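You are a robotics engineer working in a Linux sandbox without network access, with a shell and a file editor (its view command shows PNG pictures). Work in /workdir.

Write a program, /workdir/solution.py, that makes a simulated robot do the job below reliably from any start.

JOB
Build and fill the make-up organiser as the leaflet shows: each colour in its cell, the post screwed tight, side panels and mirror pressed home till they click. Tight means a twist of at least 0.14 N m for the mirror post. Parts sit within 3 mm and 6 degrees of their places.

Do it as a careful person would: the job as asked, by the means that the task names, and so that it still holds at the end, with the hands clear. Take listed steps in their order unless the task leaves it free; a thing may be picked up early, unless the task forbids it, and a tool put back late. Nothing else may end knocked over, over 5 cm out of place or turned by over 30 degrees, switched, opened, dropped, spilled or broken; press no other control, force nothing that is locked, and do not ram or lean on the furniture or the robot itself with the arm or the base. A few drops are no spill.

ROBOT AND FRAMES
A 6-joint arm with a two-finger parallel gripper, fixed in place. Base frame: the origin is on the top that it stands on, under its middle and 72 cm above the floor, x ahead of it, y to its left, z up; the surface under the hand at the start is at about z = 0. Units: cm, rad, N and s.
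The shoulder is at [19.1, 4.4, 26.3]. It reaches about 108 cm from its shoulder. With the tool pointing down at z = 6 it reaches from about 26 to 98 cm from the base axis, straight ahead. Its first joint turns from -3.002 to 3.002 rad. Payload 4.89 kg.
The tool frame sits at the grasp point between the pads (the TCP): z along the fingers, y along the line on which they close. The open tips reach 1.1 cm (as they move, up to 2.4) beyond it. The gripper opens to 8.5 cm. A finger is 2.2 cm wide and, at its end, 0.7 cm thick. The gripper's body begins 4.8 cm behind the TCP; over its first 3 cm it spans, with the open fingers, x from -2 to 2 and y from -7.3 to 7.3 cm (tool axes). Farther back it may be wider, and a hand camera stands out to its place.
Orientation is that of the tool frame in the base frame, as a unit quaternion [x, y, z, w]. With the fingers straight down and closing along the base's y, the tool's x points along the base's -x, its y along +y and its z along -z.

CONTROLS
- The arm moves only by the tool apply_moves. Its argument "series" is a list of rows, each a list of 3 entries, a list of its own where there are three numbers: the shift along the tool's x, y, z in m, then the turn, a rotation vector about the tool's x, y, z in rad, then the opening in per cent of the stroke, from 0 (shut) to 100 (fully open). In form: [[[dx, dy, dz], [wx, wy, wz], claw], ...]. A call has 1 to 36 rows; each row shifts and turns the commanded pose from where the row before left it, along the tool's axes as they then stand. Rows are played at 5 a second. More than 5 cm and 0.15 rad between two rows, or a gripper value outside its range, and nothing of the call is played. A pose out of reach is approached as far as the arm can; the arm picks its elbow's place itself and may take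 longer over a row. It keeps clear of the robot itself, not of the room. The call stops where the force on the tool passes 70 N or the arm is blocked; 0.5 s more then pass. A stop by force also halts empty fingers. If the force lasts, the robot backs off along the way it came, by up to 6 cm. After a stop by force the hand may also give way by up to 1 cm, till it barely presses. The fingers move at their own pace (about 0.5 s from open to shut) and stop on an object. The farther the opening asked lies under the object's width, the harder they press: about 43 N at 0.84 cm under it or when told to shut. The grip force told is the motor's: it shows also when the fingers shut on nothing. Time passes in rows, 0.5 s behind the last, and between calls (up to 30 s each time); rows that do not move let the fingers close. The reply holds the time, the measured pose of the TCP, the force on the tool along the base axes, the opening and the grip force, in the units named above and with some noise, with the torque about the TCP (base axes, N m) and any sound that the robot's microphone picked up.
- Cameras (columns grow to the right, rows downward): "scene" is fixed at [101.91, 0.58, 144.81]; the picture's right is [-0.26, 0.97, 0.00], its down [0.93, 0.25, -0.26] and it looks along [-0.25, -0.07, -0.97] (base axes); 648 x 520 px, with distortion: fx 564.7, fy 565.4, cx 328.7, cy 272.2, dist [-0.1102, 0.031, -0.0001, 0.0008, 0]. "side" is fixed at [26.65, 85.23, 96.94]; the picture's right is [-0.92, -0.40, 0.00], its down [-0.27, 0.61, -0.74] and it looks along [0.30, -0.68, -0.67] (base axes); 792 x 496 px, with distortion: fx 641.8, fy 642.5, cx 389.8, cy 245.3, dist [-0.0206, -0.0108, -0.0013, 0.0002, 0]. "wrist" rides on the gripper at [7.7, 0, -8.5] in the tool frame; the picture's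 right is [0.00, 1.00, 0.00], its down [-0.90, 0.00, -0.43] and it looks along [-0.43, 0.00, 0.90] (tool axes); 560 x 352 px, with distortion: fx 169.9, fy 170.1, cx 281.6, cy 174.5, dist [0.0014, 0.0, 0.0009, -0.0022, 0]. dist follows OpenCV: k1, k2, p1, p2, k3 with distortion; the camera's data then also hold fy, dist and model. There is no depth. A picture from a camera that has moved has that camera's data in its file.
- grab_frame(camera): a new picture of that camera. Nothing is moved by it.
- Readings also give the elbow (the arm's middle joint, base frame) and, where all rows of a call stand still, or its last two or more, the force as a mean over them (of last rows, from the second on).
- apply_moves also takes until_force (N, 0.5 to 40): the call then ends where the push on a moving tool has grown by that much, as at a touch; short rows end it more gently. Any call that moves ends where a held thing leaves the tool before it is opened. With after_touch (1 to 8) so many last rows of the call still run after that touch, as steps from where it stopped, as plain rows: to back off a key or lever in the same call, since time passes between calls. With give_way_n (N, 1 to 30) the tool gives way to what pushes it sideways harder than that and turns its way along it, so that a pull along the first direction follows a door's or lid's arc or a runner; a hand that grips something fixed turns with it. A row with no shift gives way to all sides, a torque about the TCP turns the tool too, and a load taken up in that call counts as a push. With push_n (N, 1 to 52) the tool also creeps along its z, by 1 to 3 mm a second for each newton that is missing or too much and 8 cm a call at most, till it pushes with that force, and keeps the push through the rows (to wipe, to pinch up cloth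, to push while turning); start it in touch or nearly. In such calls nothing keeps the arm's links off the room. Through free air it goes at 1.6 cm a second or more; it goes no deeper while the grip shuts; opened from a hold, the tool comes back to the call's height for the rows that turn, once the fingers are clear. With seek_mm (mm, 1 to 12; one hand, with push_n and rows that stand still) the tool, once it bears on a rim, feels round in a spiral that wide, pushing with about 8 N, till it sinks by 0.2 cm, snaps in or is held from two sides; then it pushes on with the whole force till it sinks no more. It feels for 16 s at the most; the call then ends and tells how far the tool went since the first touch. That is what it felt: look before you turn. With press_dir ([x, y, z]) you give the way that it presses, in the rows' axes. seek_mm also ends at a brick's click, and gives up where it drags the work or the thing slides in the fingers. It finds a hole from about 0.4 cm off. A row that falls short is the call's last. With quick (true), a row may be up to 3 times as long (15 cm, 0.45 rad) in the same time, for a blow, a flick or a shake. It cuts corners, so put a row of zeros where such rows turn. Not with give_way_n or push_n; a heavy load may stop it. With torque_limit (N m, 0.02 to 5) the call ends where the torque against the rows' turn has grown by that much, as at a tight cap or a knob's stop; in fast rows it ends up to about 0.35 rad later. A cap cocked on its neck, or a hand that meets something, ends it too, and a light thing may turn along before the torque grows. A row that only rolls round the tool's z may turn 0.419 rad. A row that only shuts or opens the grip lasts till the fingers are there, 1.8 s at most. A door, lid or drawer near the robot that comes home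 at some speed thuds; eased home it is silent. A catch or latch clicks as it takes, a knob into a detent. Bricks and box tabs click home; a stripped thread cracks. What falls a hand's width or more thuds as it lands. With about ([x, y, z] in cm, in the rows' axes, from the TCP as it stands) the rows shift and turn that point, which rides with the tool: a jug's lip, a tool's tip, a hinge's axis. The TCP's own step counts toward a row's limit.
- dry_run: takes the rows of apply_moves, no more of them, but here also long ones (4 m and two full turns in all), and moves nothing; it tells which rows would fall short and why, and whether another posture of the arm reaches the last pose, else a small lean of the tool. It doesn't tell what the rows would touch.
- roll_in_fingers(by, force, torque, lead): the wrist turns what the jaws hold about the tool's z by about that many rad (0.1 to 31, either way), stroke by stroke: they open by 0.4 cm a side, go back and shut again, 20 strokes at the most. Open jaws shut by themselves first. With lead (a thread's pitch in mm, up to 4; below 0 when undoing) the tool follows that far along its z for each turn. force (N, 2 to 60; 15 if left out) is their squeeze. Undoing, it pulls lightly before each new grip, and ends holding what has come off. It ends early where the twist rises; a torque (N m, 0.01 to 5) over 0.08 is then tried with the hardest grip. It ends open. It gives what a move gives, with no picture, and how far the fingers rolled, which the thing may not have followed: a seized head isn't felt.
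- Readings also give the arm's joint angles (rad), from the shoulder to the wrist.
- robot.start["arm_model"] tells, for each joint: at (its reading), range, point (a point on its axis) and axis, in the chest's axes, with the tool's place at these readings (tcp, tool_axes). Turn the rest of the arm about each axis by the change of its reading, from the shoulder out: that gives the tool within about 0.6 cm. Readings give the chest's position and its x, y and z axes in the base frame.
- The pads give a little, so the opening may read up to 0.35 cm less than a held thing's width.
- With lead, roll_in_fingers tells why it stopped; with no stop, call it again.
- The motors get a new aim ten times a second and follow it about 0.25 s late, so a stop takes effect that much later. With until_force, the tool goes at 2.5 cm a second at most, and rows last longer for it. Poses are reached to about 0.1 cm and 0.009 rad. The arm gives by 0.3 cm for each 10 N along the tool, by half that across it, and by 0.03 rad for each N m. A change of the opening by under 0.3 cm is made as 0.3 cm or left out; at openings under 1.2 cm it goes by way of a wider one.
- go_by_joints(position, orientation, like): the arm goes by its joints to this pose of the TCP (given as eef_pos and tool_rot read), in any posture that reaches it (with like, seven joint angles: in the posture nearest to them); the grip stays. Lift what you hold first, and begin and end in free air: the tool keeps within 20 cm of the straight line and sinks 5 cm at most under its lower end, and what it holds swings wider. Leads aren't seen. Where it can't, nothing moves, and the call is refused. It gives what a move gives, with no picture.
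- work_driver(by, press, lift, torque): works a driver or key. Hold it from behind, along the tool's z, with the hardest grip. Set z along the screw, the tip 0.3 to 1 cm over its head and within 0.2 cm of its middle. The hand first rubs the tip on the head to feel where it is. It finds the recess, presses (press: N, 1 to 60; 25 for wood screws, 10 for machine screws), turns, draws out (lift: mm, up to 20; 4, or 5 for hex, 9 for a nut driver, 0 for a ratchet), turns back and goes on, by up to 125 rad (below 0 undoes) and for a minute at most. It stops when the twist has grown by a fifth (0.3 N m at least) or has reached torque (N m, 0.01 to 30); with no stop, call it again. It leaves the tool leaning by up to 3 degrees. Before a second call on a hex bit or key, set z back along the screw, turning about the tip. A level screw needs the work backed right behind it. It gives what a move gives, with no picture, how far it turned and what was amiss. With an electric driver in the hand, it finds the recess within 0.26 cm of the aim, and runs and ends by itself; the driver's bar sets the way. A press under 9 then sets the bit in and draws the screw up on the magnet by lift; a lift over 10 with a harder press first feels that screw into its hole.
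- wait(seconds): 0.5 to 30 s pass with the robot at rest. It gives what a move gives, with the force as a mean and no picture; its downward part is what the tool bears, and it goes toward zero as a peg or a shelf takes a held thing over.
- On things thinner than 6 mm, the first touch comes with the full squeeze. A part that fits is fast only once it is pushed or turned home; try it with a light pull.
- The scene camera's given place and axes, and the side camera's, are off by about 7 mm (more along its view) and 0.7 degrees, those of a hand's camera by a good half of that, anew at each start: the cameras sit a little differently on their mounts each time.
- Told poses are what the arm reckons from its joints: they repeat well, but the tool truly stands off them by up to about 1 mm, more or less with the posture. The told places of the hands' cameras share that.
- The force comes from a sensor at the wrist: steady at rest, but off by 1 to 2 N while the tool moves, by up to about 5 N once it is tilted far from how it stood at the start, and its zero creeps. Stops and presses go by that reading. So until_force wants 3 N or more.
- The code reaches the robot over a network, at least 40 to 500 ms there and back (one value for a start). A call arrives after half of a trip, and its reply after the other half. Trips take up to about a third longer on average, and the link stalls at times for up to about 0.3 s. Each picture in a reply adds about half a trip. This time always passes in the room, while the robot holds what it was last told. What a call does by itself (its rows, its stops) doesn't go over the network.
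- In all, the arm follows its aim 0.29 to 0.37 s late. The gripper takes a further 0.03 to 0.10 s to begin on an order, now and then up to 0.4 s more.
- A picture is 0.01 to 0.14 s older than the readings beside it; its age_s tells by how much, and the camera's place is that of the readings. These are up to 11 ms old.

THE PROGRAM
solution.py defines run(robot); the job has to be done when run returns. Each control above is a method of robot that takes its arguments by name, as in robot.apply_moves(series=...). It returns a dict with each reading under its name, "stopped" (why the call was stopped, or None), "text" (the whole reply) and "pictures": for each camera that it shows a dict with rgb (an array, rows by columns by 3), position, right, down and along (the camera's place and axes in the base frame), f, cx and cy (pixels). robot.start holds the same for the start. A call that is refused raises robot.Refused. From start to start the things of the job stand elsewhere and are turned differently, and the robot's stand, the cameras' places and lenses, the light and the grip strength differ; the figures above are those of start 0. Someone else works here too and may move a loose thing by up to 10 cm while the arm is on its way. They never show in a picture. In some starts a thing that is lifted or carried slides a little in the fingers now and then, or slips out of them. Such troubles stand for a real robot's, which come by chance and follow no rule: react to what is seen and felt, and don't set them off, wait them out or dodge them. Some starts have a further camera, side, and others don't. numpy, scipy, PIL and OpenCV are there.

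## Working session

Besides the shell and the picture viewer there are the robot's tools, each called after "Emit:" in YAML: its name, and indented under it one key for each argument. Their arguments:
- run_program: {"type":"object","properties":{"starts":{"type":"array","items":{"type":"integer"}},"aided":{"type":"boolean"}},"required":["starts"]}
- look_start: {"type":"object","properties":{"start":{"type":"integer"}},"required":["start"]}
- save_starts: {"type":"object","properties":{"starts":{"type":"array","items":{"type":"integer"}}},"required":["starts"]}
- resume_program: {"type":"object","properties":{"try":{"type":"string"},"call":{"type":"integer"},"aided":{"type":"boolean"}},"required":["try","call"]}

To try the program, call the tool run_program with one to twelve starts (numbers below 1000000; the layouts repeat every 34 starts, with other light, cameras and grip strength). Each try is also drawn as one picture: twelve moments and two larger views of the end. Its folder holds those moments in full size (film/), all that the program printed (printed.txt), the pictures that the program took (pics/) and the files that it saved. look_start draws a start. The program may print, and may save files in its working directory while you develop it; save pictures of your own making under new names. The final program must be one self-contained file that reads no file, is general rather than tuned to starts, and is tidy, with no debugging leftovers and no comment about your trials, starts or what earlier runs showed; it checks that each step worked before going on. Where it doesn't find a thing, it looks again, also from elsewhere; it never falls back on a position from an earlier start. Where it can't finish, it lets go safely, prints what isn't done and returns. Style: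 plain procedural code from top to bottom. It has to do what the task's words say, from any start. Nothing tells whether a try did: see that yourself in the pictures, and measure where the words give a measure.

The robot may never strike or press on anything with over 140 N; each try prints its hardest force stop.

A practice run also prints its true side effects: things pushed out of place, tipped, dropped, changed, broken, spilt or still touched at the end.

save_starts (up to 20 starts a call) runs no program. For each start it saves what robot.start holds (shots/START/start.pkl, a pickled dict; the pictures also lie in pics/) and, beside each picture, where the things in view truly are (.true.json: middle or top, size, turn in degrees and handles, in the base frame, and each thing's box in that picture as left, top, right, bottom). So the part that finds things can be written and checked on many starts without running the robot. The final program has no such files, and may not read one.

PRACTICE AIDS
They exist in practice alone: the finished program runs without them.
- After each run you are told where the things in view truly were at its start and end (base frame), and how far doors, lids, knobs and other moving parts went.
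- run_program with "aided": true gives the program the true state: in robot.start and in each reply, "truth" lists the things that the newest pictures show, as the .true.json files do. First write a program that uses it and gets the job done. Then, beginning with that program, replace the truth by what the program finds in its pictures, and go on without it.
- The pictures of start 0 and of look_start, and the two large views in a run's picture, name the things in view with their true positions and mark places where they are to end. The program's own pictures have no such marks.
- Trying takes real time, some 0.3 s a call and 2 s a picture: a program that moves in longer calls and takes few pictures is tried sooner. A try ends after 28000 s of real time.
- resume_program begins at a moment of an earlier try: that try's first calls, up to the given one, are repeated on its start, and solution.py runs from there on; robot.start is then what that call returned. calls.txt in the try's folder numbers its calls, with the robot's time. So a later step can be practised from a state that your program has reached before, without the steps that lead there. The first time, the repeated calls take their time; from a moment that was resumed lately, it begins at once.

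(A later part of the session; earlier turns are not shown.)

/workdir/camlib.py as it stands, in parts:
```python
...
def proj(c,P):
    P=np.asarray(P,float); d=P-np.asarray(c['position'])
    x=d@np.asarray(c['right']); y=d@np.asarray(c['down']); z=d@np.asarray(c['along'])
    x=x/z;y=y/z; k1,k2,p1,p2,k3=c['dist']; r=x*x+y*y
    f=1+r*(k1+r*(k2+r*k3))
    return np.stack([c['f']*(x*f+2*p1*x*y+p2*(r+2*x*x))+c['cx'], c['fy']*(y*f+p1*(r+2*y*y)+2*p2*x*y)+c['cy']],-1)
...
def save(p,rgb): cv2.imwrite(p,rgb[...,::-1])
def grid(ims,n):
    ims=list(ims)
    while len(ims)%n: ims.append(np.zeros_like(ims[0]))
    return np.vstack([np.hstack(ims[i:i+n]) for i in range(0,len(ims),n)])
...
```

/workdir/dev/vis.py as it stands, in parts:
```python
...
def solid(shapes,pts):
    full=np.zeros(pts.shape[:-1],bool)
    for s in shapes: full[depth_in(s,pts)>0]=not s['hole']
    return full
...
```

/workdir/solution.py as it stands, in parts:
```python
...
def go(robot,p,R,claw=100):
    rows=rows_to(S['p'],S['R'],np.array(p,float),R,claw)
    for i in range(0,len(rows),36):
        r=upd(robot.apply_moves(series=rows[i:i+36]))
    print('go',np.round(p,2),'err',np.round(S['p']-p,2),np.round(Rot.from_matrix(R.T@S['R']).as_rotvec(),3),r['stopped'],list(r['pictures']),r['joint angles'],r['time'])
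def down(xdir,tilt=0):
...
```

View /tmp/a.png

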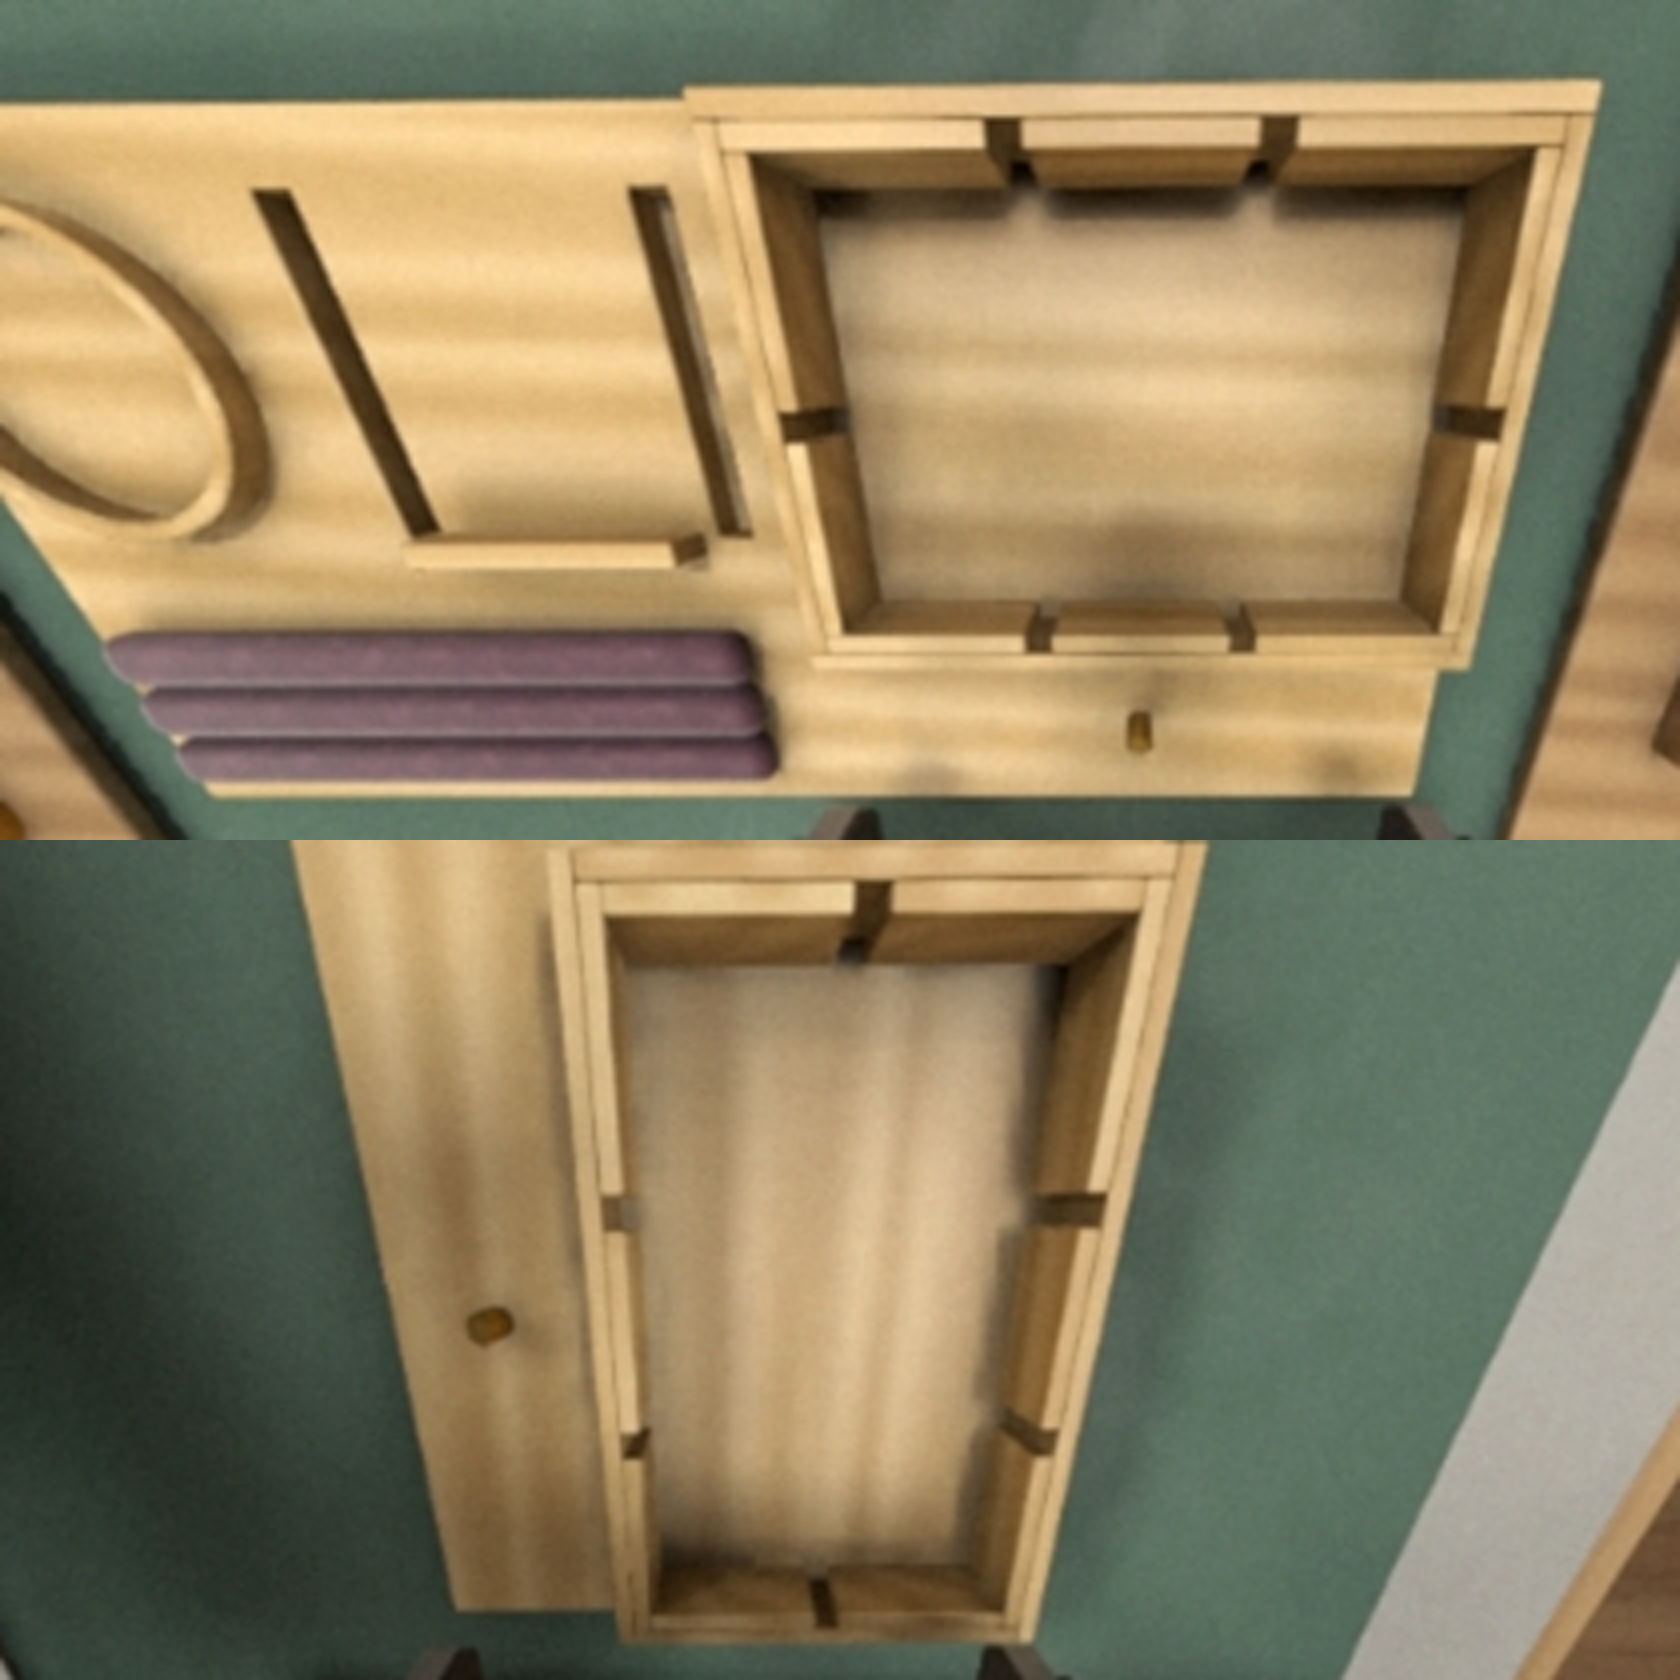

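```bash
mkdir -p /workdir/dev/src && cd /workdir/dev/src && cat > 10_geometry.py <<'EOF'
"""Builds and fills the make-up organiser.

Lengths are in cm and angles in rad. A pose is a 4 x 4 matrix; unless said otherwise it is given in
the robot's frame. The organiser's own frame lies under the middle of its base, with x along the
base from the tray to the cup's ring and y towards the back.
"""
from types import SimpleNamespace as Record

import cv2
import numpy as np
from numpy.linalg import inv, norm
from scipy.spatial.transform import Rotation

X, Y, Z = np.eye(3)
QUARTER = np.pi / 2


# ---------------------------------------------------------------------------------------------
# Poses and solids

def frame(place=(0, 0, 0), turn=(0, 0, 0)):
    """The pose (or stack of poses) with this place and rotation vector."""
    place, turn = np.broadcast_arrays(np.array(place, float), np.array(turn, float))
    pose = np.zeros(place.shape[:-1] + (4, 4))
    pose[..., :3, :3] = Rotation.from_rotvec(turn.reshape(-1, 3)).as_matrix().reshape(turn.shape + (3,))
    pose[..., :3, 3] = place
    pose[..., 3, 3] = 1
    return pose


def spin(angles):
    """Turns about z."""
    return frame(turn=np.multiply.outer(angles, Z))


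def raised(pose, height):
    return frame(np.multiply.outer(height, Z)) @ pose


def twist(pose):
    """Place and rotation vector of a pose, as six numbers."""
    return np.concatenate([pose[..., :3, 3], Rotation.from_matrix(pose[..., :3, :3]).as_rotvec()], -1)


def apply(pose, points):
    return np.asarray(points, float) @ np.swapaxes(pose[..., :3, :3], -1, -2) + pose[..., None, :3, 3]


def place_of(pose, point=(0, 0, 0)):
    return pose[..., :3, :3] @ np.array(point, float) + pose[..., :3, 3]


def unit(vectors):
    return vectors / (norm(vectors, axis=-1, keepdims=True) + 1e-12)


def box(middle, size, paint=None):
    """A block of this paint; without paint it is cut out of the shapes listed before it."""
    return Record(pose=frame(middle), half=np.array(size, float) / 2, round=False, paint=paint)


def rod(middle, width, length, paint=None, turn=(0, 0, 0)):
    return Record(pose=frame(middle, turn), half=np.array([width, width, length]) / 2, round=True, paint=paint)


def shape_distance(shape, points):
    """How far points lie outside one shape; negative within it."""
    local = np.abs((points - shape.pose[:3, 3]) @ shape.pose[:3, :3])
    if shape.round:
        local[..., 0] = np.hypot(local[..., 0], local[..., 1])
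        local[..., 1] = 0
    over = local - shape.half
    return norm(np.maximum(over, 0), axis=-1) + np.minimum(over.max(-1), 0)


def distance(shapes, points):
    """How far points lie outside the solid that the shapes make up."""
    gap = np.full(points.shape[:-1], np.inf)
    for shape in shapes:
        own = shape_distance(shape, points)
        gap = np.minimum(gap, own) if shape.paint else np.maximum(gap, -own)
    return gap


def first_hit(shapes, eye, rays):
    """The distance at which each ray from the eye meets the solid."""
    near, far = [], []
    for shape in shapes:
        start = (eye - shape.pose[:3, 3]) @ shape.pose[:3, :3]
        way = rays @ shape.pose[:3, :3] + 1e-12
        one, other = (-shape.half - start) / way, (shape.half - start) / way
        low, high = np.minimum(one, other), np.maximum(one, other)
        if shape.round:
            flat = way[:, 0] ** 2 + way[:, 1] ** 2
            middle = -(way[:, :2] @ start[:2]) / flat
            square = middle ** 2 - (start[:2] @ start[:2] - shape.half[0] ** 2) / flat
            root = np.sign(square) * np.sqrt(np.abs(square))
            low[:, :2], high[:, :2] = (middle - root)[:, None], (middle + root)[:, None]
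        near.append(low.max(1))
        far.append(high.min(1))
    trials = np.array([a if shape.paint else b for shape, a, b in zip(shapes, near, far)]) + 1e-3
    filled = np.zeros(trials.shape, bool)
    for shape, a, b in zip(shapes, near, far):
        filled[(trials > a) & (trials < b)] = bool(shape.paint)
    return np.where(filled & (trials > 0), trials, np.inf).min(0)


def spread(half, step):
    count = max(2, round(2 * half / step))
    return ((np.arange(count) + 0.5) / count * 2 - 1) * half


def circle(radius, step):
    angles = spread(np.pi, min(step / radius, 0.4))
    return np.stack([np.cos(angles), np.sin(angles), 0 * angles], 1)


def creases(shapes, step):
    """Points on the solid's outer edges, with the edges' directions."""
    points, ways = [], []
    for shape in shapes:
        half = shape.half
        if shape.round:
            out = circle(half[0], step)
            edges = [(out * half[0] + end * half[2] * Z, out, Z) for end in (-1, 1)]
        else:
            edges = [(np.outer(spread(half @ along, step), along) + half * (a * one + b * other), one, other)
                     for along, one, other in ((X, Y, Z), (Y, Z, X), (Z, X, Y)) for a in (-1, 1) for b in (-1, 1)]
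        for edge, one, other in edges:
            filled = sum(distance(shapes, apply(shape.pose, edge + 0.02 * (a * one + b * other))) < 0
                         for a in (-1, 1) for b in (-1, 1))
            points.append(apply(shape.pose, edge)[filled == 1])
            ways.append((np.cross(one, other) + 0 * edge)[filled == 1] @ shape.pose[:3, :3].T)
    return np.concatenate(points), np.concatenate(ways)


def outlines(shapes, eye, step):
    """Points on the lines along which the eye grazes the solid's rods, with the lines' directions."""
    points, ways = [np.zeros((0, 3))], [np.zeros((0, 3))]
    for shape in shapes:
        x, y, _ = (eye - shape.pose[:3, 3]) @ shape.pose[:3, :3]
        if shape.round and shape.paint and np.hypot(x, y) > 1.2 * shape.half[0]:
            for side in (-1, 1):
                angle = np.arctan2(y, x) + side * np.arccos(shape.half[0] / np.hypot(x, y))
                out = np.array([np.cos(angle), np.sin(angle), 0])
                line = np.outer(spread(shape.half[2], step), Z) + out * shape.half[0]
                inner, outer = (distance(shapes, apply(shape.pose, line + k * out)) for k in (-0.02, 0.02))
                line = apply(shape.pose, line + 0.005 * out)[(inner < 0) & (outer > 0)]
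                points.append(line)
                ways.append(0 * line + shape.pose[:3, 2])
    return np.concatenate(points), np.concatenate(ways)


def skin(shapes, step):
    """Points on the solid's faces, with their outward normals and their paints."""
    points, normals, paints = [], [], []
    for shape in shapes:
        half = shape.half
        faces = []
        for out, one, other in ((Z, X, Y),) if shape.round else ((Z, X, Y), (X, Y, Z), (Y, Z, X)):
            face = np.array([a * one + b * other
                             for a in spread(half @ one, step) for b in spread(half @ other, step)])
            faces += [(face + end * half * out, 0 * face + end * out) for end in (-1, 1)]
        if shape.round:
            out = circle(half[0], step)
            faces += [(out * half[0] + z * Z, out) for z in spread(half[2], step)]
            faces += [(out * (half[0] - 0.15) + end * half[2] * Z, 0 * out + end * Z) for end in (-1, 1)]
        for face, out in faces:
            face, out = apply(shape.pose, face), out @ shape.pose[:3, :3].T * (1 if shape.paint else -1)
            bare = (distance(shapes, face - 0.01 * out) < 0) & (distance(shapes, face + 0.01 * out) > 0)
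            points.append(face[bare])
            normals.append(out[bare])
    points, normals = np.concatenate(points), np.concatenate(normals)
    paints = np.empty(len(points), object)
    for shape in shapes:
        paints[shape_distance(shape, points - 0.01 * normals) < 0] = shape.paint
    return points, normals, paints
EOF
cat > 20_parts.py <<'EOF'


# ---------------------------------------------------------------------------------------------
# The kit. A part's frame lies under the middle of its foot, with z up and x along its length.

FLOOR = 1.4                                  # top of the base plate
TRAY = np.array([-8.1, -1.9, FLOOR])         # middle of the tray's floor
TRAY_RIM = 3.6
STAND = np.array([3.4, -2.6, FLOOR])         # middle of the floor between the side panels
PANEL_FOOT = 0.6                             # bottom of the side panels' slots
ROOF = PANEL_FOOT + 4.8                      # the side panels' shoulders
RING = np.array([11.5, -2.6, FLOOR])
STUD = np.array([-8.1, 4.6, FLOOR])
BOARD = 0.8                                  # thickness of the boards that the kit is laid out on
ROWS = (('red', 'pink', 'orange'), ('blue', 'teal', 'yellow'))      # back row, front row
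ACROSS = (QUARTER, 0, 0)                     # turns a rod to lie along y

BASE_SHAPES = [
    box((0, 0, 0.7), (29.6, 13.4, 1.4), 'wood'),
    box(TRAY + 1.1 * Z, (12.4, 8.6, 2.2), 'wood'), box(TRAY + 1.1 * Z, (11, 7.2, 2.2)),
    box(TRAY + 1.1 * Z, (11.7, 0.5, 2.2)),
    *[box(TRAY + (x, 0, 1.1), (0.5, 7.9, 2.2)) for x in (-1.9, 1.9)],
    *[box(STAND + (x, 0, -0.4), (0.7, 5.9, 0.8)) for x in (-3.2, 3.2)],
    box(STAND + (0, 3.06, 0.575), (5.1, 0.5, 1.15), 'wood'),
    rod(RING + 0.3 * Z, 5.8, 0.6, 'wood'), rod(RING + 0.3 * Z, 5.1, 0.6),
    rod(STUD + 0.575 * Z, 0.6, 1.15, 'brass')]
LONG_SHAPES = [box((0, 0, 1.5), (11.6, 0.4, 3), 'white'), *[box((x, 0, 2.225), (0.6, 0.4, 1.55)) for x in (-1.9, 1.9)]]
SHORT_SHAPES = [box((0, 0, 1.5), (7.8, 0.4, 3), 'sage'), box((0, 0, 0.775), (0.55, 0.4, 1.55))]
SIDE_SHAPES = [box((0, 0, 2.4), (5.8, 0.6, 4.8), 'wood'), box((0, 0, 5.3), (2.4, 0.6, 1), 'wood')]
TOP_SHAPES = [box((0, 0, 0.4), (8.8, 5.8, 0.8), 'wood'), *[box((x, 0, 0.4), (0.75, 2.55, 0.8)) for x in (-3.2, 3.2)],
              rod((0, 0, 1.1), 4.8, 0.6, 'wood'), rod((0, 0, 1.1), 4.25, 0.6)]
DRAWER_SHAPES = [box((0, 0, 1.85), (5.6, 5.6, 3.7), 'sage'), box((0, 0, 2), (5.1, 5.1, 3.4)),
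                 rod((0, -3.15, 2), 0.6, 0.7, 'brass', ACROSS), rod((0, -4.05, 2), 1.5, 1.1, 'brass', ACROSS)]
CUP_SHAPES = [rod((0, 0, 3.6), 4.8, 7.2, 'white'), rod((0, 0, 3.8), 4.1, 6.8)]
DISH_SHAPES = [rod((0, 0, 0.95), 4, 1.9, 'rose'), rod((0, 0, 1.15), 3.25, 1.5), rod((0, 0, 1.5), 0.6, 2.2, 'rose')]
POST_SHAPES = [rod((0, 0, 0.675), 2.15, 1.35, 'brass'), rod((0, 0, 4.5), 1.15, 6.4, 'brass'),
               rod((0, 0, 8.6), 2.4, 1.8, 'brass'), rod((0, 0, 10.1), 0.55, 1.2, 'brass')]
MIRROR_SHAPES = [rod((0, 0, 1), 1.6, 2, 'brass'), rod((0, 0, 6.55), 9.1, 1, 'brass', ACROSS),
                 rod((0, -0.48, 6.55), 8.27, 0.04, 'glass', ACROSS)]


def bottle_shapes(colour):
    return [rod((0, 0, 1.7), 3.06, 3.4, colour), rod((0, 0, 5.2), 1.5, 3.6, 'white')]


def new_thing(name, shapes, **more):
    """Something to be seen and kept clear of; its pose is None till it is found."""
    points, normals, paints = skin(shapes, 0.6)
    middle = (points.min(0) + points.max(0)) / 2
    return Record(name=name, shapes=shapes, edges=creases(shapes, 0.25), points=points, normals=normals,
                  paints=paints, middle=middle, radius=norm(points - middle, axis=1).max() + 0.4, pose=None, **more)
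EOF
cat > 30_arm.py <<'EOF'


# ---------------------------------------------------------------------------------------------
# The arm

STROKE = 8.5


def read(job, reply):
    job.reply = reply
    job.tool = frame(reply['eef_pos'], Rotation.from_quat(reply['tool_rot']).as_rotvec())
    job.joints = np.array(reply['joint angles'])[job.arm.used]
    job.width = reply['grip_width']


def arm_model(start):
    model = start['arm_model']
    used = norm(model['axis'], axis=1) > 0.5
    chest = frame(start['chest position'])
    chest[:3, :3] = np.transpose(start['chest axes'])
    tool = frame(model['tcp'], Rotation.from_matrix(np.transpose(model['tool_axes'])).as_rotvec())
    return Record(used=used, at=np.array(model['at'])[used], limits=np.array(model['range'])[used].T,
                  points=apply(chest, model['point'])[used], tool=chest @ tool,
                  axes=unit(np.array(model['axis'])[used] @ chest[:3, :3].T))


def posture(arm, joints):
    """The tool's pose and each joint's point and axis, for a stack of joint angles."""
    link, points, axes = np.eye(4), [], []
    for k, (point, axis) in enumerate(zip(arm.points, arm.axes)):
        link = link @ frame(point, np.outer(joints[:, k] - arm.at[k], axis)) @ frame(-point)
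        points.append(place_of(link, point))
        axes.append(link[:, :3, :3] @ axis)
    return link @ arm.tool, np.stack(points, 1), np.stack(axes, 1)


def solve_joints(arm, tools):
    """Joint angles, elbow up, for a stack of tool poses, and which of the poses are within reach."""
    joints = np.tile([0, 0.5, 1.5, 2.2, QUARTER, 0], (len(tools), 1))
    wrists = place_of(tools, -24 * Z) - arm.points[0]
    joints[:, 0] = np.arctan2(wrists[:, 1], wrists[:, 0]) - 0.25
    joints[:, 5] = twist(inv(posture(arm, joints)[0]) @ tools)[:, 5]
    for _ in range(14):
        reached, points, axes = posture(arm, joints)
        miss = np.hstack([(tools - reached)[:, :3, 3] / 30, twist(tools @ inv(reached))[:, 3:]])
        slopes = np.concatenate([np.cross(axes, reached[:, None, :3, 3] - points) / 30, axes], 2)
        step = np.linalg.solve(slopes @ slopes.transpose(0, 2, 1) + 1e-4 * np.eye(6), slopes @ miss[..., None])[..., 0]
        joints += step / np.maximum(1, np.abs(step).max(1, keepdims=True) / 0.5)
        joints[:, 2] = np.maximum(joints[:, 2], 0.2)
    joints[:, 5] = (joints[:, 5] + np.pi) % (2 * np.pi) - np.pi
    inside = ((joints > arm.limits[0] + 0.06) & (joints < arm.limits[1] - 0.06)).all(1)
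    return joints, inside & (norm(miss, axis=1) < 1e-3) & (np.abs(joints[:, 4] - QUARTER) < 1.25)


def tip_length(width):
    """How far the fingertips reach beyond the grasp point at this opening."""
    return np.sqrt(5.75 ** 2 - (width / 2 - 0.55) ** 2) - 3.3


def hand_balls(width):
    """The gripper and its camera as balls (x, y, z, radius) in the tool's frame."""
    half, tip = width / 2, tip_length(width)
    finger = [(x, half + 0.35, tip - 0.35 - 0.6 * k, 0.35) for x in (-0.78, -0.26, 0.26, 0.78) for k in range(6)]
    finger += [(x, half + 0.85, tip - 1.2 - 0.8 * k, 0.57) for x in (-0.45, 0.45) for k in range(4)]
    finger += [(x, half + 0.75, tip - 4.45, 0.65) for x in (-1.35, -0.45, 0.45, 1.35)]
    for x in (-0.7, 0.7):
        finger += [(x, half + 1.5, tip - 4.3, 0.8), (x, half + 2.4, tip - 5.1, 0.85)]
        finger += list(np.linspace((x, half + 2.4, tip - 5.1, 1), (x, 5.6 + half / 7, -6.4 - half / 2, 1), 4)[1:])
        finger += list(np.linspace((x, half + 0.75, tip - 4.45, 1), (x, 1.3, -7.7, 1.3), 4)[1:])
    body = [(0, y, -8.6, 2.3) for y in (-2.2, 0, 2.2)] + [(0, 0, z, 4.2) for z in (-12, -15.5, -19)]
    return np.vstack([finger, np.array(finger) * (1, -1, 1, 1), body, (4.5, 0, -12, 2.5), (8.2, 0, -10, 3)])


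def arm_balls(arm, joints):
    """The wrist, forearm and upper arm as balls in the robot's frame, for a stack of joint angles."""
    tools, points, axes = posture(arm, joints)
    upper = points[:, 2] + 14 * axes[:, 2]
    links = ((place_of(tools, -24.2 * Z), points[:, 4], 5.8, 3), (points[:, 4], points[:, 3], 5.8, 3),
             (points[:, 3], points[:, 2], 5, 8), (upper, points[:, 1], 7, 7))
    return np.concatenate([np.insert(np.linspace(one, other, count, axis=1), 3, radius, axis=2)
                           for one, other, radius, count in links], 1)


def placed(balls, tools):
    centres = apply(tools, balls[:, :3])
    return np.concatenate([centres, 0 * centres[..., :1] + balls[:, 3:]], -1)


def follow(job, poses, **options):
    """Plays the poses as rows. Returns why the arm stopped short, or None."""
    for first in range(0, len(poses), 36):
        some = np.array(poses[first:first + 36])
        steps = twist(inv(np.concatenate([job.aim[None], some[:-1]])) @ some)
        rows = [[(step[:3] / 100).tolist(), step[3:].tolist(), 100 * job.opening / STROKE] for step in steps]
        read(job, job.robot.apply_moves(series=rows, **options))
        job.aim = job.tool if job.reply['stopped'] else some[-1]
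        if job.reply['stopped']:
            break
    return job.reply['stopped']


def line(start, goal, step):
    """Poses along the straight way to the goal, at most step apart."""
    move = twist(inv(start) @ goal)
    count = int(max(norm(move[:3]) / step, norm(move[3:]) / 0.14)) + 1
    moves = np.outer(np.arange(1, count + 1) / count, move)
    return start @ frame(moves[:, :3], moves[:, 3:])


def move(job, goal, step=3.0, **options):
    return follow(job, line(job.aim, goal, step), **options)


def set_fingers(job, opening):
    job.opening = float(np.clip(opening, 0, STROKE))
    follow(job, [job.aim])


def settle(job, goal, point=(0, 0, 0)):
    """Corrects the aim till a point that rides with the tool stands as it would at the goal."""
    move(job, goal, 1.5)
    follow(job, [goal])
    for _ in range(8):
        miss = twist(inv(job.tool @ frame(point)) @ goal @ frame(point))
        if norm(miss[:2]) < 0.025 and abs(miss[2]) < 0.06 and np.abs(miss[3:]).max() < 0.006:
            break
        follow(job, [job.aim @ frame(point) @ frame(0.6 * miss[:3], 0.5 * miss[3:]) @ frame(-np.array(point))])
        job.aim = goal
EOF
cat > 40_vision.py <<'EOF'


# ---------------------------------------------------------------------------------------------
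# Pictures, and fitting a thing's edges to them

def new_view(job, camera, picture):
    """A picture with its camera's pose, and the distance at which the robot blocks each pixel."""
    told = frame(picture['position'])
    told[:3, :3] = Rotation.from_matrix(np.transpose([picture[k] for k in ('right', 'down', 'along')])).as_matrix()
    view = Record(camera=camera, told=told, pose=told @ job.mounts[camera], lens=np.array(picture['dist'], float),
                  focal=np.array([picture['f'], picture['fy']]), centre=np.array([picture['cx'], picture['cy']]),
                  soft=cv2.GaussianBlur(picture['rgb'].astype(np.float32), (0, 0), 0.6), tool=job.tool)
    height, width = view.soft.shape[:2]
    pixels = np.mgrid[1:width:3, 1:height:3].T.astype(float)
    flat = cv2.undistortPoints(((pixels - view.centre) / view.focal).reshape(-1, 1, 2), np.eye(3), view.lens)
    rays = unit(np.insert(flat[:, 0], 2, 1, axis=1)) @ view.pose[:3, :3].T
    balls = placed(hand_balls(job.width), job.tool)
    balls = balls[:-5] if camera == 'wrist' else np.vstack([balls, arm_balls(job.arm, job.joints[None])[0]])
    towards = balls[:, :3] - view.pose[:3, 3]
    along = rays @ towards.T
    hits = (along > 0) & ((towards ** 2).sum(1) - along ** 2 < (balls[:, 3] + 0.01 * along) ** 2)
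    blocked = np.where(hits, along - balls[:, 3] / 2, 1e3).min(1).reshape(pixels.shape[:2])
    view.blocked = blocked.repeat(3, 0).repeat(3, 1)
    return view


def look(job, camera='wrist'):
    return new_view(job, camera, job.robot.grab_frame(camera=camera)['pictures'][camera])


def project(view, points):
    local = (points - view.pose[:3, 3]) @ view.pose[:3, :3]
    depth = np.maximum(local[..., 2], 0.1)
    x, y = local[..., 0] / depth, local[..., 1] / depth
    k1, k2, p1, p2, k3 = view.lens
    square = np.minimum(x * x + y * y, 6)
    radial = 1 + square * (k1 + square * (k2 + square * k3))
    return np.stack([x * radial + 2 * p1 * x * y + p2 * (square + 2 * x * x),
                     y * radial + 2 * p2 * x * y + p1 * (square + 2 * y * y)], -1) * view.focal + view.centre


def in_sight(view, points, solids):
    """Which points lie in the picture, hidden neither by the robot nor by a (thing, pose) of solids."""
    eye = view.pose[:3, 3]
    pixels = project(view, points)
    limit = np.array(view.soft.shape[1::-1]) - 5
    column, row = np.clip(pixels, 0, limit).astype(int).T
    far, rays = norm(points - eye, axis=1), unit(points - eye)
    seen = ((pixels > 4) & (pixels < limit)).all(1) & (far < view.blocked[row, column])
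    for thing, pose in solids:
        near = seen & (norm(np.cross(rays, place_of(pose, thing.middle) - eye), axis=1) < thing.radius)
        if near.any():
            seen[near] = first_hit(thing.shapes, place_of(inv(pose), eye), rays[near] @ pose[:3, :3]) > far[near] - 0.2
    return seen


def seen_edges(view, thing, pose, others):
    """The thing's edge points that the view shows: in its own frame, as pixels, and their normals there."""
    grazed = outlines(thing.shapes, place_of(inv(pose), view.pose[:3, 3]), 0.25)
    points, ways = (np.concatenate(pair) for pair in zip(thing.edges, grazed))
    pixels = project(view, apply(pose, points))
    along = project(view, apply(pose, points + 0.1 * ways)) - pixels
    seen = in_sight(view, apply(pose, points), [(thing, pose)] + others) & (norm(along, axis=1) > 0.08)
    return points[seen], pixels[seen], unit(along[seen]) @ [[0, 1], [-1, 0]]


def find_steps(view, pixels, normals, reach):
    """How far along each normal the colour changes most, and how clear that step is (0 to 1)."""
    shifts = np.arange(-reach - 1, reach + 1.01, 0.5)
    probes = pixels[:, None] + shifts[:, None] * normals[:, None]
    beside = (normals @ [[0, -1], [1, 0]])[:, None]
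    colours = sum(cv2.remap(view.soft, (probes + k * beside).astype(np.float32), None, cv2.INTER_CUBIC,
                            borderMode=cv2.BORDER_REPLICATE) for k in (-1, 0, 1)) / 3
    slopes = norm(colours[:, 2:] - colours[:, :-2], axis=2)
    peaks = (slopes[:, 1:-1] >= slopes[:, :-2]) & (slopes[:, 1:-1] > slopes[:, 2:])
    best = (peaks * slopes[:, 1:-1] * np.exp(-0.85 * (shifts[2:-2] / reach) ** 2)).argmax(1)
    each = np.arange(len(pixels))
    before, top, after = (slopes[each, best + k] for k in (0, 1, 2))
    offsets = shifts[best + 2] + 0.25 * np.clip((before - after) / np.minimum(before - 2 * top + after, -1e-6), -2, 2)
    contrast = top / (colours[each, best + 2].mean(1) + 30)
    return offsets, np.clip((contrast - 0.04) / 0.12, 0, 1) * peaks[each, best]


def fit(views, thing, pose, slack, reaches, others=(), mount=None):
    """Moves the pose till the thing's edges lie on those in the views.

    slack says how far each of its six coordinates may be off, reaches how many pixels are searched
    in each round. A camera's mount, if given, is corrected along with it. Returns the pose and the
    share of the edges in sight that were matched.
    """
    first, share = pose, 0.0
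    stiffness = 1 / np.concatenate([slack, [1, 1, 1, 0.05, 0.05, 0.05]]) ** 2
    for reach in reaches:
        found = []
        for view in views:
            points, pixels, normals = seen_edges(view, thing, pose, list(others))
            if len(points):
                offsets, weights = find_steps(view, pixels, normals, reach)
                world = apply(pose, points)
                pulls = np.stack([((project(view, world + 0.01 * axis) - pixels) * normals).sum(1) / 0.01
                                  for axis in (X, Y, Z)], 1)
                own, seen = pulls @ pose[:3, :3], -pulls @ view.pose[:3, :3] * (mount is not None)
                slopes = np.hstack([own, np.cross(points, own), seen, np.cross(apply(inv(view.pose), world), seen)])
                found.append((slopes, offsets, weights))
        if not found:
            return pose, 0.0
        slopes, offsets, weights = (np.concatenate(column) for column in zip(*found))
        drift = np.concatenate([twist(inv(first) @ pose), np.zeros(6)])
        step = np.zeros(12)
        for tolerance in max(0.35, reach / 4) * np.array([2, 1.4, 1, 1, 1]):
            trust = weights / (1 + ((offsets - slopes @ step) / tolerance) ** 2) ** 2
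            step = np.linalg.solve(slopes.T @ (slopes * trust[:, None]) + np.diag(stiffness),
                                   slopes.T @ (offsets * trust) - stiffness * drift)
        pose = pose @ frame(step[:3], step[3:6])
        share = (weights * (np.abs(offsets - slopes @ step) < 0.7)).sum() / (len(weights) + 10)
        if mount is not None:
            mount[:] = mount @ frame(step[6:9], step[9:])
            for view in views:
                view.pose = view.told @ mount
    return pose, share
EOF
cat > /workdir/dev/build.py <<'EOF'
import sys,glob
core=''.join(open(f).read() for f in sorted(glob.glob('/workdir/dev/src/*.py')))
open('/workdir/dev/core.py','w').write(core)
open('/workdir/solution.py','w').write(core+''.join('\n\n'+open(f).read() for f in sys.argv[1:]))
EOF
cd /workdir/dev && python build.py && cat > dbg.py <<'EOF'
import sys,pickle,time; sys.path[:0]=['/workdir','/workdir/dev']
from core import *
import camlib
from camlib import save,grid,start,truth
np.set_printoptions(suppress=True,linewidth=200,precision=3)
def draw(v,items,s=2,gain=1.2,crop=None,block=True,others=[]):
    im=np.clip(v.soft*gain,0,255).astype(np.uint8)
    if block:
        m=(v.blocked[:im.shape[0],:im.shape[1]]<500).astype(np.uint8); e=m-cv2.erode(m,np.ones((3,3),np.uint8)); im[e>0]=(255,0,255)
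    im=cv2.resize(im,None,fx=s,fy=s,interpolation=cv2.INTER_CUBIC)
    for t,p in items:
        for q in (seen_edges(v,t,p,others)[1]+.5)*s-.5: cv2.circle(im,(int(round(q[0])),int(round(q[1]))),1 if s>2 else 0,(0,255,255),-1)
    if crop:
        t,p=items[0]; c=(project(v,place_of(p,t.middle))*s).astype(int)
        im=cv2.copyMakeBorder(im,crop,crop,crop,crop,0); c=np.clip(c,0,[im.shape[1]-2*crop,im.shape[0]-2*crop]); im=im[c[1]+crop//2:c[1]+crop//2+crop,c[0]+crop//2:c[0]+crop//2+crop]
    return im
EOF
cat > t1.py <<'EOF'
from dbg import *
st=start(9); job=Record(arm=arm_model(st),mounts=dict(wrist=np.eye(4),scene=np.eye(4)))
read(job,st)
vs=[new_view(job,c,st['pictures'][c]) for c in('scene',)]
P=pickle.load(open('/workdir/runs/006_start9/pics.pkl','rb')); V=[]
t=time.time()
for p in P:
    read(job,{'eef_pos':p['eef'],'tool_rot':p['quat'],'joint angles':p['joints'],'grip_width':p['w']}); V.append(new_view(job,'wrist',p))
print('views',time.time()-t); t=time.time()
tools=np.array([v.tool for v in V]); q,ok=solve_joints(job.arm,tools); print(ok.all(),np.abs(q-np.array([p['joints'] for p in P])[:,job.arm.used]).max(),time.time()-t); t=time.time()
base=new_thing('base',BASE_SHAPES); print(len(base.points),len(base.edges[0]),time.time()-t); t=time.time()
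B,sh=fit(V[:15:3]+V[18:21],base,frame((60.1,-13.4,0),(0,0,np.radians(135))),[1,1,1,.1,.1,.1],[8,6,4,3,2,2],mount=job.mounts['wrist'])
print(twist(B),sh,twist(job.mounts['wrist']),time.time()-t)
for v in V: v.pose=v.told@job.mounts['wrist']
save('/tmp/a.png',grid([draw(V[i],[(base,B)],1.5) for i in(0,33,35,37)],2))
save('/tmp/b.png',draw(vs[0],[(base,B)],2))
EOF
python t1.py
```

```text
views 0.9080615043640137
False 0.0037288295529256943 0.008355855941772461
3801 1397 0.11152315139770508
[ 60.081 -13.432   0.01   -0.002  -0.003   2.356] 0.80911905 [ 0.032  0.236  0.075 -0.004 -0.004  0.006] 0.27382898330688477Traceback (most recent call last):
  File "/workdir/dev/t1.py", line 15, in <module>
    save('/tmp/a.png',grid([draw(V[i],[(base,B)],1.5) for i in(0,33,35,37)],2))
                            ~~~~^^^^^^^^^^^^^^^^^^^^^
  File "/workdir/dev/dbg.py", line 9, in draw
    m=(v.blocked[:im.shape[0],:im.shape[1]]<500).astype(np.uint8); e=m-cv2.erode(m,np.ones((3,3),np.uint8)); im[e>0]=(255,0,255)
                                                                                                             ~~^^^^^
IndexError: boolean index did not match indexed array along axis 0; size of axis is 352 but size of corresponding boolean axis is 351
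```

View /tmp/a.png

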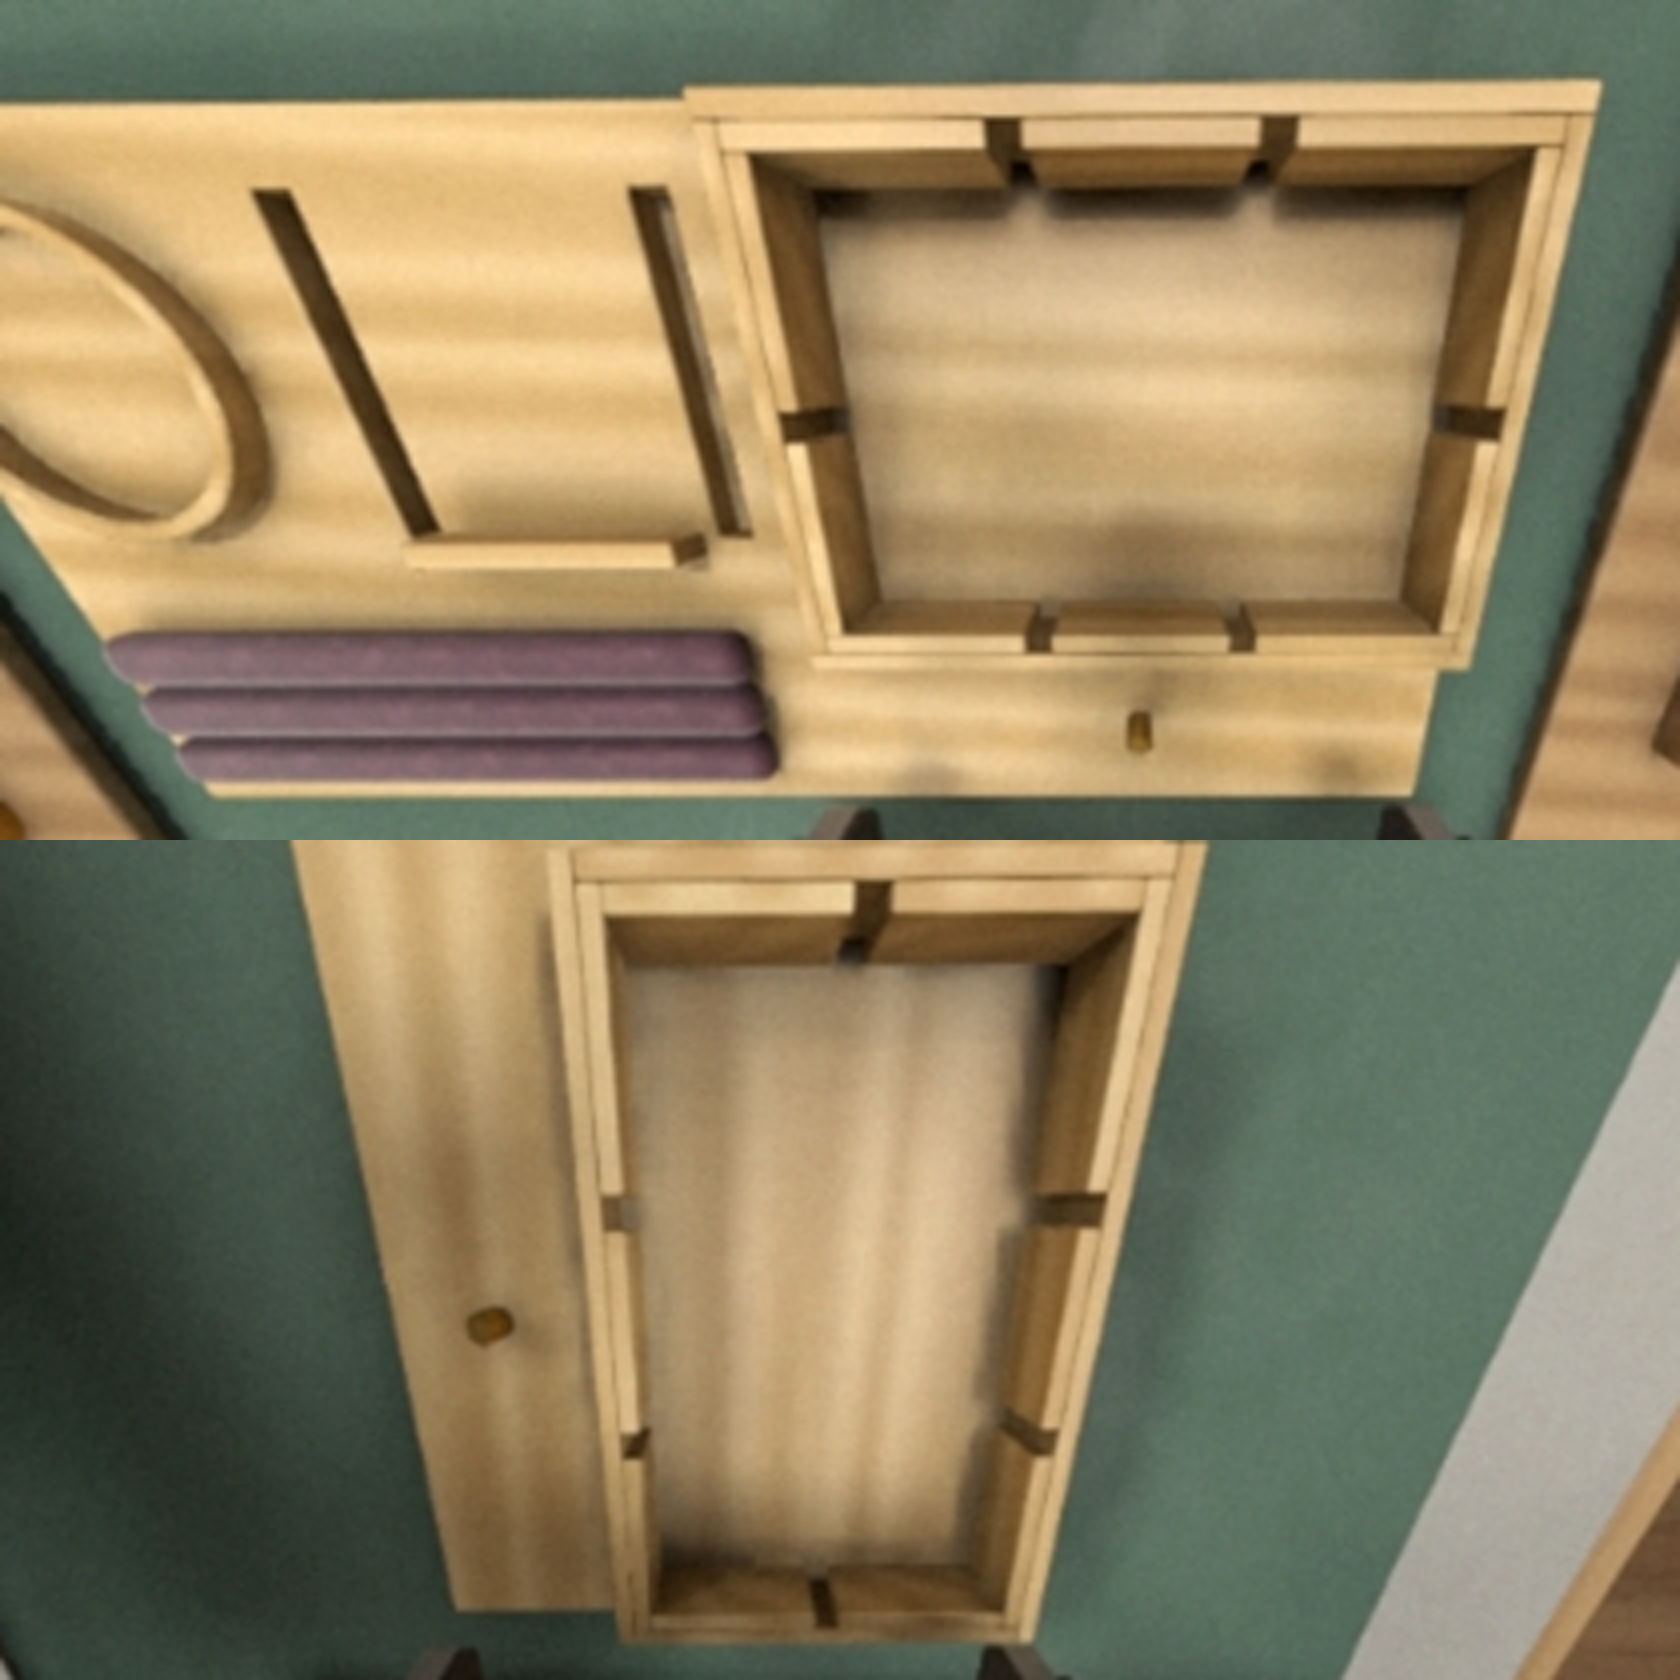

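View /tmp/b.png

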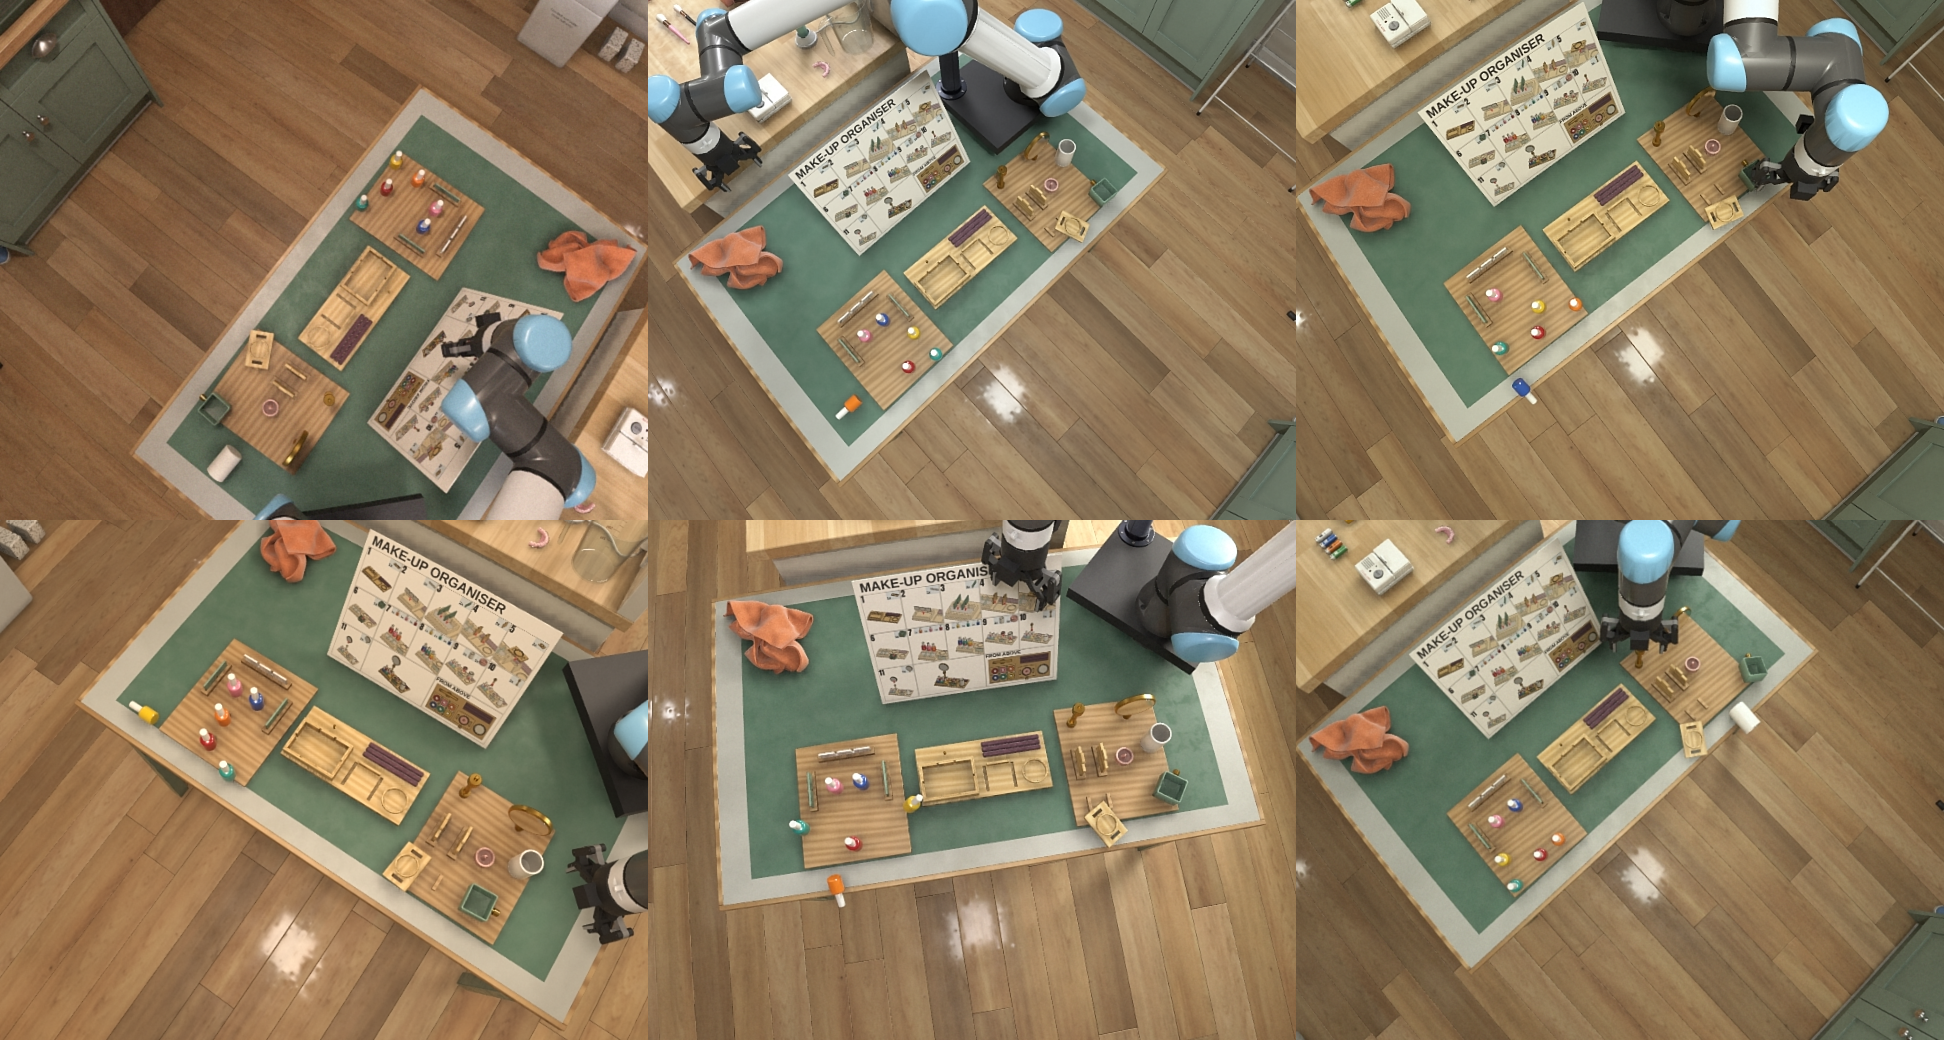

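```bash
cd /workdir/dev && sed -i 's/pixels = np.mgrid\[1:width:3, 1:height:3\]/pixels = np.mgrid[1:width + 1:3, 1:height + 1:3]/' src/40_vision.py && python build.py && sed -i 's/print(ok.all(),/print(q[~ok],/; s#^save(./tmp/b.png.*##; s#for i in(0,33,35,37)\],2))#for i in(0,35,37)]+[draw(vs[0],[(base,B)],1.5)[:528,:840]],2))#' t1.py && python t1.py
```

```text
views 0.8339247703552246
[[-0.64   0.182  2.197  2.037  1.519 -3.005]] 0.0037288295529256943 0.007687568664550781
3801 1397 0.10126280784606934
[ 60.081 -13.432   0.01   -0.002  -0.003   2.356] 0.80911905 [ 0.032  0.236  0.075 -0.004 -0.004  0.006] 0.2522406578063965
```

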